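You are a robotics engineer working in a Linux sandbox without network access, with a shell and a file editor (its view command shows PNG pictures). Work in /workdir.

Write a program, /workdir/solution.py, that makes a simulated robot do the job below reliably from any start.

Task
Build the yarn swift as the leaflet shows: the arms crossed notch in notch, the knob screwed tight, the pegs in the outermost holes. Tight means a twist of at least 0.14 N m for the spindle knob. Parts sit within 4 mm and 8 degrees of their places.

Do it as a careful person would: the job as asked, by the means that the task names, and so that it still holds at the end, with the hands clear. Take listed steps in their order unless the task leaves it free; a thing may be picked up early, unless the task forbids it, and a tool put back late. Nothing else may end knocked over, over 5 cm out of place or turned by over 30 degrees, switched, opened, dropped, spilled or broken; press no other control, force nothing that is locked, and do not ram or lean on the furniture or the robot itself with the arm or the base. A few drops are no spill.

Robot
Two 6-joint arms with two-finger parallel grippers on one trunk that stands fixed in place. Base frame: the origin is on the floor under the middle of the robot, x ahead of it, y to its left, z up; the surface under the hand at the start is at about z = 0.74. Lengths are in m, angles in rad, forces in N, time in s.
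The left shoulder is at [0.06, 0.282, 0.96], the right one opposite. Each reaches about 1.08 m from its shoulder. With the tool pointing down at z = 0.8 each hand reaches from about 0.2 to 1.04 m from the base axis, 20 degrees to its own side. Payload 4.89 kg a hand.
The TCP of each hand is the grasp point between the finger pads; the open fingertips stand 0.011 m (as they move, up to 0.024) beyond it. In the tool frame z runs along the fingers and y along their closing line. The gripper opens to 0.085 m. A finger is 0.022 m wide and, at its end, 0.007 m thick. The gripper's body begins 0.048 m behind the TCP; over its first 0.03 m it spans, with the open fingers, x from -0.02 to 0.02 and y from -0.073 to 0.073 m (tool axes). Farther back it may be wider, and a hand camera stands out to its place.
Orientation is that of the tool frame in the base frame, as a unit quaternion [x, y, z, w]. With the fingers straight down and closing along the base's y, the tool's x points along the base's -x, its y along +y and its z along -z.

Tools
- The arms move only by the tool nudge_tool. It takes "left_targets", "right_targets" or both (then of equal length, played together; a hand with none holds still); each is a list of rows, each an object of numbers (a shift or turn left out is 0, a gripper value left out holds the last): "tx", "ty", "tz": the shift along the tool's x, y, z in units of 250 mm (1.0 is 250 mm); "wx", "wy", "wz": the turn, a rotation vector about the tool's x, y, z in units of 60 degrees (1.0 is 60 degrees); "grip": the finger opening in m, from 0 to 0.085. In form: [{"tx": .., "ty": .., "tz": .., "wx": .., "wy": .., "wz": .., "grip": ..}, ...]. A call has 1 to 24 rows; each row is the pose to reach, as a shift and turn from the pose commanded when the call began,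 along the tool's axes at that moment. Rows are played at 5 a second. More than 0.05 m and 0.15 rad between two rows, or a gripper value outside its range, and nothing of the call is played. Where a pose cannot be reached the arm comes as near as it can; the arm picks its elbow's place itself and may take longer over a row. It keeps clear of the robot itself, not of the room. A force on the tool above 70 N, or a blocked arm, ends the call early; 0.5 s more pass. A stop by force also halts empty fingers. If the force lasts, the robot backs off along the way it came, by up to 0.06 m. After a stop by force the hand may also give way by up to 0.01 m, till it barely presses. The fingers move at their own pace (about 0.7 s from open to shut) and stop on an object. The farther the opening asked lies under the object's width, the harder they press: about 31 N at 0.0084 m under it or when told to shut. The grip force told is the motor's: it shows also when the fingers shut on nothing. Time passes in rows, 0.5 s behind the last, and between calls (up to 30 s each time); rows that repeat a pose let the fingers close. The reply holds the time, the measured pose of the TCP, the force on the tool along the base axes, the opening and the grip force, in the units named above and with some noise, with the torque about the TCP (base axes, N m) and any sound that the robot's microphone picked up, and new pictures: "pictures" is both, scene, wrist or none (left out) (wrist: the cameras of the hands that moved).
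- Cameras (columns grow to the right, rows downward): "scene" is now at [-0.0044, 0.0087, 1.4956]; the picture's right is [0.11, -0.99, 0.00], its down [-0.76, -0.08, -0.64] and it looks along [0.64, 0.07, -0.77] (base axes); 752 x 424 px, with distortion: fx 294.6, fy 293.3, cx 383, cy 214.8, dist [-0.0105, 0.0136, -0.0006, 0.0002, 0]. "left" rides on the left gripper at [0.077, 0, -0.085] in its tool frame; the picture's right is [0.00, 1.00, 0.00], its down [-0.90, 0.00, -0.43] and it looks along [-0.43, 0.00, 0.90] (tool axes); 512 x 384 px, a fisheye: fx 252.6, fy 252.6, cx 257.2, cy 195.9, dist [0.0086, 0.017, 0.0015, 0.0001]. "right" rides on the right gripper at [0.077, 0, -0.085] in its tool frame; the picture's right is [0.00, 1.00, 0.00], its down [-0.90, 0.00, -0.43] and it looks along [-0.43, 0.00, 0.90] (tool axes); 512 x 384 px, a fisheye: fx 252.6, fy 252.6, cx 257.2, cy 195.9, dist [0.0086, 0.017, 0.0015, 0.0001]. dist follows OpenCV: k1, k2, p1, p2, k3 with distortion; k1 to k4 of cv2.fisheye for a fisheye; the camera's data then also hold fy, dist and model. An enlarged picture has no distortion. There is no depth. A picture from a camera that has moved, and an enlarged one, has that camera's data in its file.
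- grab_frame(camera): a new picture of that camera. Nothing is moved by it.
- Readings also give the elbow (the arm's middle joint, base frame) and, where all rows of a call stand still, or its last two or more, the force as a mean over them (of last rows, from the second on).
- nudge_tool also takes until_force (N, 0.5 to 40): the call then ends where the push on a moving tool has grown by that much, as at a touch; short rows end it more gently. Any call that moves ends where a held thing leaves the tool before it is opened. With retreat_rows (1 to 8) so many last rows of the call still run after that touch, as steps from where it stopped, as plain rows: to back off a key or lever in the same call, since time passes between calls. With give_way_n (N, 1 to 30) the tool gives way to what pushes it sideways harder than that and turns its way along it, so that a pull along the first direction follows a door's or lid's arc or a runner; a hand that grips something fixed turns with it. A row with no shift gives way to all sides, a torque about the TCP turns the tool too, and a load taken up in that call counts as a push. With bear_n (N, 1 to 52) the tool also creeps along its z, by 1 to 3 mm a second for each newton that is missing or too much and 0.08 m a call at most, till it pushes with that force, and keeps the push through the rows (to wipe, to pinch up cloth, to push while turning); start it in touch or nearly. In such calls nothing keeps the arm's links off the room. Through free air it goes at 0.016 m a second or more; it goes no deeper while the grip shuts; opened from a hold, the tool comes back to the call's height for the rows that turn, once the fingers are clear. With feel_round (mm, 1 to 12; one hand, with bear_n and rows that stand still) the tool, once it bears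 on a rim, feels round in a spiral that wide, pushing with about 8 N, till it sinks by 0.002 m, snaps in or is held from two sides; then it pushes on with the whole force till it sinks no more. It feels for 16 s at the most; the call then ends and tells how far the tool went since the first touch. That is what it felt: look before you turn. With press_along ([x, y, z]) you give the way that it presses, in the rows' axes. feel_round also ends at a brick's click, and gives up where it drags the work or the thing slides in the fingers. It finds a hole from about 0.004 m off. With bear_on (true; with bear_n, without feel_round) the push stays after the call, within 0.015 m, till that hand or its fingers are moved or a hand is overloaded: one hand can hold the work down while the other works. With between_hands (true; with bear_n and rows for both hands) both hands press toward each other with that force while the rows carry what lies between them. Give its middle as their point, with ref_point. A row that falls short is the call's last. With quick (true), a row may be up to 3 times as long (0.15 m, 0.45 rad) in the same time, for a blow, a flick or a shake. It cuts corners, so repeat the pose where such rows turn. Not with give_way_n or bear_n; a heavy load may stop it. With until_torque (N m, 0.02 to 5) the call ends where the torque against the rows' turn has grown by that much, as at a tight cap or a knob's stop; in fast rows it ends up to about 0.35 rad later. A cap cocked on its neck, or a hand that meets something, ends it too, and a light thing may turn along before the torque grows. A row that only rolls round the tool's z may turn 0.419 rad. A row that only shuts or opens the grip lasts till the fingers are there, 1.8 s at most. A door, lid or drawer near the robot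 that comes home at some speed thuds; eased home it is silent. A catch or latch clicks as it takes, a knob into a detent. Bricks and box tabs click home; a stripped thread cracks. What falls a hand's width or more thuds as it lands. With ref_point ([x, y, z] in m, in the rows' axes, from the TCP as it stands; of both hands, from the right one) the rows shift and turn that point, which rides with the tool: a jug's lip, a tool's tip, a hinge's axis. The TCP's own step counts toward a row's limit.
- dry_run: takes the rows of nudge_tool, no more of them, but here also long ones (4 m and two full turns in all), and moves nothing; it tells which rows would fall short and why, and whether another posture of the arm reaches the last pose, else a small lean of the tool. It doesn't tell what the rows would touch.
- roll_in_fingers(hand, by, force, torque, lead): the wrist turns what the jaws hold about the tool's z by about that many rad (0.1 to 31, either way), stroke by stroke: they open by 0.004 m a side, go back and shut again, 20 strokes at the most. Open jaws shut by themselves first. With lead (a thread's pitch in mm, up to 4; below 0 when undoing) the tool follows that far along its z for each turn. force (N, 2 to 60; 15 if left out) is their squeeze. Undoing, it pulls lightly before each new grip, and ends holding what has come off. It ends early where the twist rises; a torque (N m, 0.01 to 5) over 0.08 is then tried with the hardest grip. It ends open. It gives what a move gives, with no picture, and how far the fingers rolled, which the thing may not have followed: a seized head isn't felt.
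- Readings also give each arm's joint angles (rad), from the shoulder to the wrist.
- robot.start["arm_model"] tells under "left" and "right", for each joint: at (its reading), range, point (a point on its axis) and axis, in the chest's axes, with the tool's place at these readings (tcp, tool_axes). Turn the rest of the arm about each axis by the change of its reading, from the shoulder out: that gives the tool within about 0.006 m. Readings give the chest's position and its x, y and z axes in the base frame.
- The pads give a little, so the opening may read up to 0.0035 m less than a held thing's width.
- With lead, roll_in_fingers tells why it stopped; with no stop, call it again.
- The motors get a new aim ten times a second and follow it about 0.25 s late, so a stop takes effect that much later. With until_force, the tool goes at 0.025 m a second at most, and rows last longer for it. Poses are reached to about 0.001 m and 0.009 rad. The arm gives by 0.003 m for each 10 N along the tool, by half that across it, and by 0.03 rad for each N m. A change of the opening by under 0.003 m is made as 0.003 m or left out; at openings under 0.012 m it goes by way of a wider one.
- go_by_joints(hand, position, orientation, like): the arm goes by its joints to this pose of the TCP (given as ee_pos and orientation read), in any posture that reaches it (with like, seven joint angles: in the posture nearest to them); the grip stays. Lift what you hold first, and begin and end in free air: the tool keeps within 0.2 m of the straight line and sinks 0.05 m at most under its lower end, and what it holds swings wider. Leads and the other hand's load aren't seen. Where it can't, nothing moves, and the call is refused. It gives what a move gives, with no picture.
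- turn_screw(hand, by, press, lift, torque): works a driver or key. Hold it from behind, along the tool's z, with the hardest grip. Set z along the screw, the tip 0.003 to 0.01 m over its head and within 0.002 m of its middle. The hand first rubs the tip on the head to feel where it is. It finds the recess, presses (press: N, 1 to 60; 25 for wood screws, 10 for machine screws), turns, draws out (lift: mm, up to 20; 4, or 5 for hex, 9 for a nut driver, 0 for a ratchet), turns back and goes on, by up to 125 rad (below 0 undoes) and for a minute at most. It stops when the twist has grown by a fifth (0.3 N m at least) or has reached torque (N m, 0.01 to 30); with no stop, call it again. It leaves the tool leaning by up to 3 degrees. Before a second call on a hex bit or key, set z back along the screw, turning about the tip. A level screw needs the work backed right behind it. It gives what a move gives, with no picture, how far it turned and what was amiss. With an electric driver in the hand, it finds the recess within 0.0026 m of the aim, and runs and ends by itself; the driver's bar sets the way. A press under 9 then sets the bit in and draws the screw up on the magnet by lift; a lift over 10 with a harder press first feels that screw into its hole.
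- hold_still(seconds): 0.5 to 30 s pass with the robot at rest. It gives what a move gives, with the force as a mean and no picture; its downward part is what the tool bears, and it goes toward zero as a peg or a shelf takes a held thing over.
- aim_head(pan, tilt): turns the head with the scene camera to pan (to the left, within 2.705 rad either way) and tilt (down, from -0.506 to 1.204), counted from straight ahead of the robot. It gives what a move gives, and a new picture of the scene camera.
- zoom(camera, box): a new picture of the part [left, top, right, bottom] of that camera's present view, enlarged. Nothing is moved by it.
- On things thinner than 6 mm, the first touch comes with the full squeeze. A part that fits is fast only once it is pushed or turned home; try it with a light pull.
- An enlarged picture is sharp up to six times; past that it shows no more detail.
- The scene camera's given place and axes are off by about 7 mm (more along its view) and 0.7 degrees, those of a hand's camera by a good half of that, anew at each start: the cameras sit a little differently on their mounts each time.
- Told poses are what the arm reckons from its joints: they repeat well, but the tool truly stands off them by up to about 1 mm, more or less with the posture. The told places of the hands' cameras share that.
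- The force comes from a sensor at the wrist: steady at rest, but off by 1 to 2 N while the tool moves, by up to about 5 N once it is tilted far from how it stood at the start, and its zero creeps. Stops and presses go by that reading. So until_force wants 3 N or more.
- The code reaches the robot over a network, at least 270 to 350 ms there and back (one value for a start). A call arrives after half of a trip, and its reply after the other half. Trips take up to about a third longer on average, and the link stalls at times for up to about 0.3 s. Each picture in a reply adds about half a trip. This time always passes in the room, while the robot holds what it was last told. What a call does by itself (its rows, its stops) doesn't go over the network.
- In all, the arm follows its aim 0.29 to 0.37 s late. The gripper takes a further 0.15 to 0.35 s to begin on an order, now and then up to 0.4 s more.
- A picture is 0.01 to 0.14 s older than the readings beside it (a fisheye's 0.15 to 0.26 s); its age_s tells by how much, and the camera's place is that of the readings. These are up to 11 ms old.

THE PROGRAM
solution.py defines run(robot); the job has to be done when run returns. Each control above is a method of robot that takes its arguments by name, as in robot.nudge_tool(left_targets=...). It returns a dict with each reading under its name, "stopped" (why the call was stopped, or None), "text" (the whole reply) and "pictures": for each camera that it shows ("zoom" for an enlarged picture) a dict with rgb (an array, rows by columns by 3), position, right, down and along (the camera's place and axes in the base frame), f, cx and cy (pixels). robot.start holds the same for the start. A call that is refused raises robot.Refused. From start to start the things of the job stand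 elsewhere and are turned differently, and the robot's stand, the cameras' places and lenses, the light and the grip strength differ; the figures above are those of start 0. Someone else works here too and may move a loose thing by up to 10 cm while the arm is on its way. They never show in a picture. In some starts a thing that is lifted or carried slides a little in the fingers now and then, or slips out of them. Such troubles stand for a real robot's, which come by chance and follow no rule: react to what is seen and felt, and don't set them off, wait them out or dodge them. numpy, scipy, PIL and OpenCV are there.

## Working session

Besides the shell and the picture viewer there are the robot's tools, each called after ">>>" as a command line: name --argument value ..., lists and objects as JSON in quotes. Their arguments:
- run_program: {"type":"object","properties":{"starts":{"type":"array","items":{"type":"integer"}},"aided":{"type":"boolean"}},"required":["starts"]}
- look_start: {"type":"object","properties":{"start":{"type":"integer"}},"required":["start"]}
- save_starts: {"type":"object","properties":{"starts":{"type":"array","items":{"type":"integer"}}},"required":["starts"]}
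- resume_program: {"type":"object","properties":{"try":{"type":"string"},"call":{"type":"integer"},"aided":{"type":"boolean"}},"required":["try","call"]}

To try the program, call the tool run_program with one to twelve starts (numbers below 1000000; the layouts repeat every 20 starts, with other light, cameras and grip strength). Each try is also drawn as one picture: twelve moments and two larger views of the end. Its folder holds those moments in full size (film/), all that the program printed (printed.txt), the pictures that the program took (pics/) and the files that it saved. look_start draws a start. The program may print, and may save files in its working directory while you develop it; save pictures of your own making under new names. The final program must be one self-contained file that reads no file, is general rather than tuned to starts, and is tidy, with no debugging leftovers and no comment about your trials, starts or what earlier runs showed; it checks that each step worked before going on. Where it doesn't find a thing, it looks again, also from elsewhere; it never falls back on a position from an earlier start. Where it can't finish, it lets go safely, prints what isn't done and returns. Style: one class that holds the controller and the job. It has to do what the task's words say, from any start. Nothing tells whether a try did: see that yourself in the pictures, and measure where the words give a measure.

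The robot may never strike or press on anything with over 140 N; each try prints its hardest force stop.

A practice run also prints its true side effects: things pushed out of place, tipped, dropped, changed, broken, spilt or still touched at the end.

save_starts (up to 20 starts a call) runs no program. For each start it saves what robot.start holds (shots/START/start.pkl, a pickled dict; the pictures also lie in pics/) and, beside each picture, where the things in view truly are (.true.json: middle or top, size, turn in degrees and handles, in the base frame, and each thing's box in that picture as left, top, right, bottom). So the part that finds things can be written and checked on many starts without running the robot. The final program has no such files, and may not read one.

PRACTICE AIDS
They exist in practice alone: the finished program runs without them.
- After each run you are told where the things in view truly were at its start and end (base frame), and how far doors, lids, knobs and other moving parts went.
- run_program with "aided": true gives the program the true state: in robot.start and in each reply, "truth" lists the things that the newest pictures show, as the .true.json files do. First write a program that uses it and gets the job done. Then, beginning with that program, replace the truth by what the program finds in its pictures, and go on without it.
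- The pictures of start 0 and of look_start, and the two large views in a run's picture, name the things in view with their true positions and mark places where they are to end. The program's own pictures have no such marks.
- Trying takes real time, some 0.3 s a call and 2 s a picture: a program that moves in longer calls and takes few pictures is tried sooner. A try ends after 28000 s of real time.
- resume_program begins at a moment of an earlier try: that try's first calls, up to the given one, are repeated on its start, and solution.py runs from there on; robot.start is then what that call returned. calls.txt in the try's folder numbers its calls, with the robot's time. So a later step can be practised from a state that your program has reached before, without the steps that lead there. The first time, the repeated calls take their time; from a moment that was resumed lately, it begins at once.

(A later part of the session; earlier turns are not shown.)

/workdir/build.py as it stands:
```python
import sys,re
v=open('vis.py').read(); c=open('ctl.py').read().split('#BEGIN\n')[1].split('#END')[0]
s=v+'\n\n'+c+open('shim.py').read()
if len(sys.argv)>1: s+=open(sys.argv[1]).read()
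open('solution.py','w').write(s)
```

View /workdir/tmp/a.png

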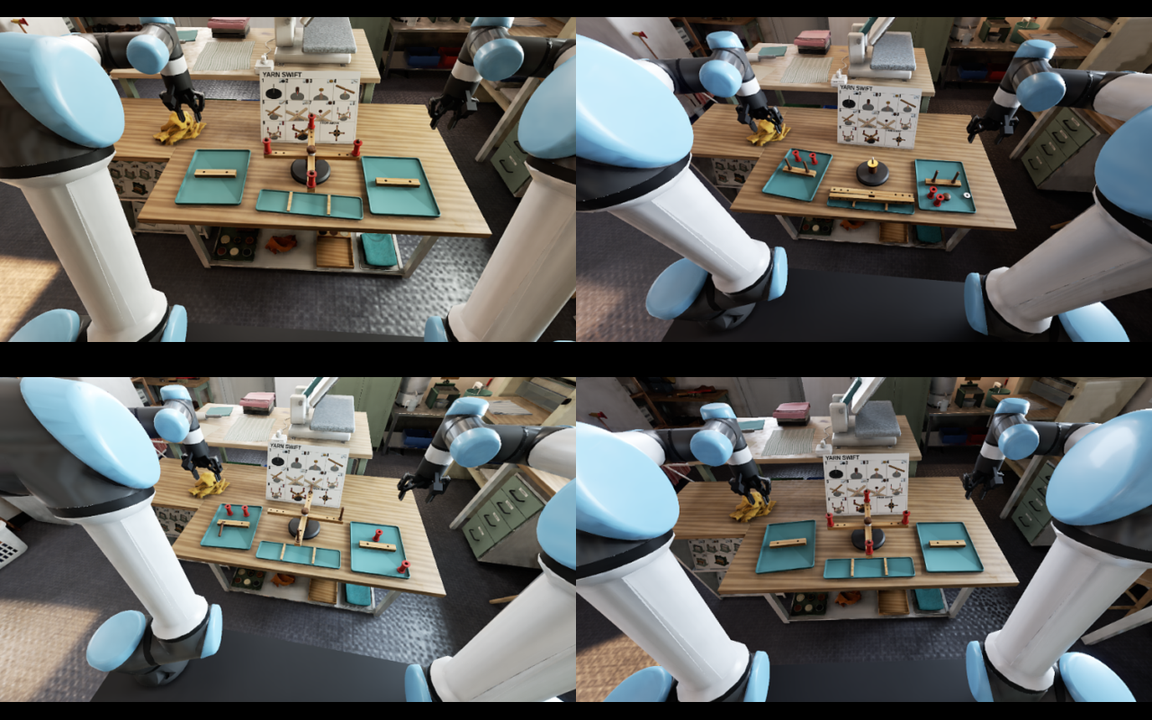

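```bash
cd /workdir && ls && wc -l vis.py ctl.py shim.py build.py rp.py && cat vis.py
```

```text
__pycache__
build.py
cal1.py
cal2.py
collect.py
ctl.py
dbg.py
devlib.py
kin.py
meas.py
meas2.py
mont.py
pc.py
pics
rp.py
runs
shim.py
shots
solution.py
start0
t1.py
t10.py
t11.py
t2.py
t3.py
t4.py
t5.py
t6.py
t7.py
t8.py
t9.py
tmp
vis.py
x1.py
x2.py
  278 vis.py
  752 ctl.py
   41 shim.py
    5 build.py
   53 rp.py
 1129 total
from collections import namedtuple
from functools import lru_cache, partial
from itertools import combinations

import cv2
import numpy as np
from scipy.optimize import least_squares
from scipy.spatial.transform import Rotation

MM = 0.001
UP = np.array([0.0, 0.0, 1.0])

# Half sections of the turned parts: (radius, height) in mm.
SECTIONS = {
    "foot": [(0, 0), (80, 0), (80, 14), (72, 22), (4, 22), (4, 101), (4, 112.5), (3, 114), (0, 114)],
    "tip": [(0, -13), (4, -13), (4, -1.5), (3, 0), (0, 0)],
    "hole": [(0, 0), (4.3, 0)],
    "column": [(6.5, 0), (20, 0), (20, 45), (6.5, 45), (4.5, 43), (4.5, 2)],
    "ring": [(5.5, 0), (24, 0), (24, 8), (5.5, 8), (4.5, 7), (4.5, 1)],
    "collar": [(5.5, 0), (14, 0), (14, 8), (5.5, 8), (4.5, 7), (4.5, 1)],
    "knob": [(5.5, 0), (12, 0), (12, 6), (18, 6), (18, 15), (17, 20), (0, 24), (0, 16), (4, 16), (4, 1.5)],
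    "peg": [(0, 0), (3, 0), (4, 1.5), (4, 16), (10, 16), (10, 22), (6, 22), (6, 86), (4, 88), (0, 88)],
    "roller": [(8, 0), (16, 0), (16, 5), (10.5, 5), (10.5, 49), (16, 49), (16, 54), (8, 54), (6.5, 52.5), (6.5, 1.5)],
}
ARM_HALF_LENGTH, ARM_HALF_WIDTH, ARM_HEIGHT, NOTCH_HALF = 0.18, 0.013, 0.018, 0.0134
ARM_HOLES = np.array([-0.165, -0.135, -0.105, 0.105, 0.135, 0.165])
OUTER_HOLE = np.array([ARM_HOLES[-1], 0, ARM_HEIGHT])

Shot = namedtuple("Shot", "rgb tensor field free camera focal centre bend")
Sighting = namedtuple("Sighting", "pose support")


def frame(position=(0, 0, 0), rotation=np.eye(3)):
    pose = np.eye(4)
    pose[:3, :3], pose[:3, 3] = rotation, position
    return pose


def turn(vector):
    return Rotation.from_rotvec(vector).as_matrix()


def apply(pose, points):
    return np.asarray(points) @ pose[:3, :3].T + pose[:3, 3]


def unit(vectors):
    return vectors / np.maximum(np.linalg.norm(vectors, axis=-1, keepdims=True), 1e-12)


def stepped(pose, step):
    """The pose shifted by step[:3] and turned about its own origin by step[3:], in base axes."""
    return frame(pose[:3, 3] + step[:3], turn(step[3:]) @ pose[:3, :3])


def project(shot, points):
    local = (points - shot.camera[:3, 3]) @ shot.camera[:3, :3]
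    if shot.bend is None:
        scale = 1 / np.maximum(local[..., 2], 1e-3)
    else:
        radius = np.maximum(np.hypot(local[..., 0], local[..., 1]), 1e-9)
        angle = np.arctan2(radius, local[..., 2])
        scale = angle * np.polyval([*shot.bend[::-1], 1], angle ** 2) / radius
    return local[..., :2] * scale[..., None] * shot.focal + shot.centre


def sample(image, pixels, mode=cv2.INTER_LINEAR):
    """Values of an image at pixel positions of shape (rows, columns, 2); zero outside."""
    return cv2.remap(image, np.ascontiguousarray(pixels, np.float32), None, mode)


def edge_maps(rgb):
    """The colour structure tensor, and the edge direction (doubled angle) weighted by its clarity."""
    lab = cv2.GaussianBlur(cv2.cvtColor(rgb.astype(np.float32) / 255, cv2.COLOR_RGB2Lab), (0, 0), 0.9)
    across, along = (cv2.Scharr(lab, -1, *order, scale=1 / 32) for order in ((1, 0), (0, 1)))
    tensor = np.dstack([(across ** 2).sum(2), (across * along).sum(2), (along ** 2).sum(2)])
    energy = tensor[..., 0] + tensor[..., 2]
    floor = 3 * np.percentile(energy, 40) + 0.5
    field = np.dstack([tensor[..., 0] - tensor[..., 2], 2 * tensor[..., 1]]) / (energy + floor)[..., None]
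    return tensor, field.astype(np.float32)


def shrunk(shot, factor):
    rgb = cv2.resize(shot.rgb, None, fx=1 / factor, fy=1 / factor, interpolation=cv2.INTER_AREA)
    free = cv2.resize(shot.free, rgb.shape[1::-1], interpolation=cv2.INTER_NEAREST)
    return Shot(rgb, *edge_maps(rgb), free, shot.camera, shot.focal / factor,
                (shot.centre + 0.5) / factor - 0.5, shot.bend)


@lru_cache(None)
def section_mask(kind):
    """The inside of a turned part in tenths of a millimetre, a little shrunk so that grazing rays pass."""
    corners = np.round(np.array(SECTIONS[kind]) * 10 + [0, 300]).astype(np.int32)
    mask = np.zeros(corners.max(0)[::-1] + 10, np.uint8)
    cv2.fillPoly(mask, [corners], 1)
    return cv2.erode(mask, np.ones((5, 5), np.uint8))


def inside(kind, points):
    if kind in SECTIONS:
        place = np.stack([np.hypot(points[..., 0], points[..., 1]), points[..., 2] + 0.03], -1) * 1e4
        return sample(section_mask(kind), place, cv2.INTER_NEAREST) > 0
    if kind == "arm end":
        return inside("upper arm", points + OUTER_HOLE)
    x, y, z = np.moveaxis(np.abs(points - [0, 0, ARM_HEIGHT / 2]), -1, 0) + 0.2 * MM
    toward_notch = (points[..., 2] - ARM_HEIGHT / 2) * (1 if kind == "lower arm" else -1)
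    notch = (x < NOTCH_HALF + 0.4 * MM) & (toward_notch > -0.2 * MM)
    return (x < ARM_HALF_LENGTH) & (y < ARM_HALF_WIDTH) & (z < ARM_HEIGHT / 2) & ~notch


def circle(radius, centre, spacing):
    angles = np.linspace(0, 2 * np.pi, int(np.clip(2 * np.pi * radius / spacing, 12, 120)), endpoint=False)
    outward = np.c_[np.cos(angles), np.sin(angles), 0 * angles]
    return centre + radius * outward, np.cross(UP, outward)


def line(start, end, spacing):
    start, end = np.array(start, float), np.array(end, float)
    count = int(np.clip(np.linalg.norm(end - start) / spacing, 1, 120))
    share = (np.arange(count)[:, None] + 0.5) / count
    return start + share * (end - start), np.tile(unit(end - start), (count, 1))


def turned_edges(kind, eye, spacing):
    corners = np.array(SECTIONS[kind]) * MM
    for (r0, z0), (r1, z1) in zip(corners, np.roll(corners, -1, 0)):
        if r0 > 0:
            yield circle(r0, [0, 0, z0], spacing)
        if z1 > z0:
            cosine = (r0 + (r1 - r0) / (z1 - z0) * (eye[2] - z0)) / max(np.hypot(*eye[:2]), 1e-6)
            for side in (-1, 1) if abs(cosine) < 1 else ():
                angle = np.arctan2(eye[1], eye[0]) + side * np.arccos(cosine)
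                outward = np.array([np.cos(angle), np.sin(angle), 0])
                yield line(r0 * outward + z0 * UP, r1 * outward + z1 * UP, spacing)


def arm_edges(kind, spacing):
    flat, notched = (0, ARM_HEIGHT) if kind == "lower arm" else (ARM_HEIGHT, 0)
    half = [(ARM_HALF_LENGTH, flat), (ARM_HALF_LENGTH, notched), (NOTCH_HALF, notched), (NOTCH_HALF, ARM_HEIGHT / 2)]
    side = half + [(-x, z) for x, z in half[::-1]]
    for (x0, z0), (x1, z1) in zip(side, side[1:] + side[:1]):
        yield line((x0, -ARM_HALF_WIDTH, z0), (x0, ARM_HALF_WIDTH, z0), spacing)
        for y in (-ARM_HALF_WIDTH, ARM_HALF_WIDTH):
            yield line((x0, y, z0), (x1, y, z1), 2 * spacing)
    for x in ARM_HOLES:
        yield circle(4.3 * MM, [x, 0, ARM_HEIGHT], spacing / 2)
    yield circle(4.8 * MM, [0, 0, ARM_HEIGHT / 2 if kind == "lower arm" else ARM_HEIGHT], spacing / 2)


def outline(shot, kind, pose, gap=3.0):
    """Points about gap pixels apart on the part's edges that face the camera, and their tangents (base frame)."""
    eye = apply(np.linalg.inv(pose), shot.camera[:3, 3])
    spacing = gap * np.linalg.norm(eye) / shot.focal[0]
    pieces = turned_edges(kind, eye, spacing) if kind in SECTIONS else arm_edges(kind, spacing)
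    points, tangents = (np.vstack(part) for part in zip(*pieces))
    if kind == "arm end":
        near = points[:, 0] > OUTER_HOLE[0] - 0.04
        points, tangents = points[near] - OUTER_HOLE, tangents[near]
    march = np.geomspace(0.6 * MM, 0.11, 48)
    seen = ~inside(kind, points[:, None] + march[:, None] * unit(eye - points)[:, None]).any(1)
    return apply(pose, points[seen]), tangents[seen] @ pose[:3, :3].T


def image_edges(shot, points, tangents):
    """Pixels and unit normals of edge points, and which of them lie in the usable part of the picture."""
    pixels = project(shot, points)
    along = unit(project(shot, points + 1e-4 * tangents) - pixels)
    usable = sample(shot.free, pixels[None], cv2.INTER_NEAREST)[0] > 0
    return pixels, np.c_[-along[:, 1], along[:, 0]], usable


def doubled(normals):
    return np.c_[normals[:, 0] ** 2 - normals[:, 1] ** 2, 2 * normals[:, 0] * normals[:, 1]]


def nearest_edges(shot, pixels, normals, window):
    """For each point the offset along its normal to the likeliest edge, and how clear that edge is."""
    offsets = np.arange(-window - 1, window + 1.1, 0.5)
    places = pixels[:, None] + offsets[:, None] * normals[:, None]
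    weights = np.c_[normals[:, 0] ** 2, 2 * normals[:, 0] * normals[:, 1], normals[:, 1] ** 2]
    strength = np.sqrt(np.maximum((sample(shot.tensor, places, cv2.INTER_CUBIC) * weights[:, None]).sum(2), 0))
    clarity = (sample(shot.field, places) * doubled(normals)[:, None]).sum(2)[:, 1:-1]
    before, here, after = strength[:, :-2], strength[:, 1:-1], strength[:, 2:]
    clarity = np.where((here > before) & (here >= after), np.maximum(clarity, 0), 0)
    best = np.arange(len(pixels)), (clarity * here ** 0.3 * np.exp(-0.5 * (offsets[1:-1] / window) ** 2)).argmax(1)
    shift = 0.25 * (after[best] - before[best]) / np.maximum(2 * here[best] - before[best] - after[best], 1e-6)
    return offsets[1:-1][best[1]] + np.clip(shift, -0.25, 0.25), clarity[best]


def match(shot, kind, pose, window):
    """Model points, the picture's edge pixels that belong to them, their normals and their clarity."""
    points, tangents = outline(shot, kind, pose)
    pixels, normals, usable = image_edges(shot, points, tangents)
    if usable.sum() < 12:
        return None
    offsets, clarity = nearest_edges(shot, pixels[usable], normals[usable], window)
    return points[usable], pixels[usable] + offsets[:, None] * normals[usable], normals[usable], clarity


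def fit(shot, kind, prior, spread, start=None, windows=(5, 3, 2, 1.5)):
    """Refines a pose on the edges; spread says how far each of its six values may lie from the prior."""
    step = np.zeros(6) if start is None else np.array(start, float)
    for window in windows:
        pose = stepped(prior, step)
        found = match(shot, kind, pose, window)
        if found is None:
            return Sighting(pose, 0.0)
        points, targets, normals, clarity = found
        pixels = project(shot, points)
        misses = ((targets - pixels) * normals).sum(1)
        pull = np.stack([((project(shot, points + 1e-5 * axis) - pixels) * normals).sum(1) * 1e5
                         for axis in np.eye(3)], 1)
        slopes = np.c_[pull, np.cross(points - pose[:3, 3], pull)]
        stiffness = np.diag(1 / np.maximum(spread, 1e-6) ** 2)
        change = np.zeros(6)
        for scale in (window, window / 2, window / 3, window / 4):
            weights = clarity / (1 + ((misses - slopes @ change) / scale) ** 2) ** 2 * min(1, 60 / len(points))
            change = np.linalg.solve((slopes.T * weights) @ slopes + stiffness,
                                     (slopes.T * weights) @ misses - stiffness @ step)
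        step += change
    support = np.mean((np.abs(misses - slopes @ change) < 1.0) & (clarity > 0.4))
    return Sighting(stepped(prior, step), float(support))


def scan(shot, kind, pose, shifts):
    """How well the part's edges lie on the picture's for each shift of the pose."""
    points, tangents = outline(shot, kind, pose, gap=4.0)
    _, normals, _ = image_edges(shot, points, tangents)
    keep = np.unique(np.linspace(0, len(points) - 1, 110).astype(int))
    pixels = project(shot, points[keep] + shifts[:, None])
    usable = sample(shot.free, pixels, cv2.INTER_NEAREST) > 0
    response = np.einsum("spk,pk->sp", sample(shot.field, pixels), doubled(normals[keep]))
    return (response * usable).sum(1) / np.maximum(usable.sum(1), 0.4 * len(keep))


def peaks(shot, kind, prior, radius, count):
    """The sideways shifts of the prior, up to radius, at which the part's edges lie best on the picture's."""
    pitch = 1.5 * np.linalg.norm(prior[:3, 3] - shot.camera[:3, 3]) / shot.focal[0]
    steps = np.arange(-int(radius / pitch), int(radius / pitch) + 1) * pitch
    scores = np.zeros((len(steps), len(steps)), np.float32)
    cells = np.array_split(np.arange(len(steps)), int(np.ceil(2 * radius / 0.05)))
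    for rows in cells:
        for columns in cells:
            shifts = np.stack(np.meshgrid(steps[rows], steps[columns], [0], indexing="ij"), -1).reshape(-1, 3)
            middle = shifts.mean(0)
            scores[np.ix_(rows, columns)] = scan(shot, kind, frame(middle) @ prior,
                                                 shifts - middle).reshape(len(rows), -1)
    tops = np.argwhere(scores == cv2.dilate(scores, np.ones((7, 7), np.uint8)))
    return np.array([[*steps[top], 0] for top in sorted(tops, key=lambda top: -scores[tuple(top)])[:count]])


def search(shot, kind, prior, radius, spread, count=3):
    """The best fitting poses within radius of the prior, sideways; the best comes first."""
    pixel = np.linalg.norm(prior[:3, 3] - shot.camera[:3, 3]) / shot.focal[0]
    factor = int(np.clip(round(np.clip(radius / 100, 0.6 * MM, 1.1 * MM) / pixel), 1, 6))
    coarse = shrunk(shot, factor) if factor > 1 else shot
    found = []
    for shift in peaks(coarse, kind, prior, radius, count):
        seen = fit(coarse, kind, prior, spread, np.r_[shift, 0, 0, 0], (3, 2, 1.5))
        if factor > 1:
            step = np.r_[seen.pose[:3, 3] - prior[:3, 3],
                         Rotation.from_matrix(seen.pose[:3, :3] @ prior[:3, :3].T).as_rotvec()]
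            seen = fit(shot, kind, prior, spread, step, (factor + 1, 3, 2, 1.5))
        found.append(seen)
    return sorted(found, key=lambda seen: -seen.support)


def arms_by_holes(shot, centre):
    """Rough poses of the arms around centre (a point at about the height of their tops), from their rows of holes."""
    holes = centre + peaks(shot, "hole", frame(centre), 0.3, 60)
    eye, poses = shot.camera[:3, 3], []
    for first, second in combinations(holes, 2):
        scale = 2 * ARM_HOLES[-1] / np.linalg.norm(first - second)
        row = (first + second) / 2 + ARM_HOLES[:, None] * unit(first - second) / scale
        if abs(scale - 1) < 0.09 and np.sum(np.linalg.norm(row[:, None] - holes, axis=2).min(1) < 0.0035) >= 5:
            middle = eye + scale * (row.mean(0) - eye) - ARM_HEIGHT * UP
            poses.append(frame(middle, turn(np.arctan2(*(first - second)[1::-1]) * UP)))
    return poses
```

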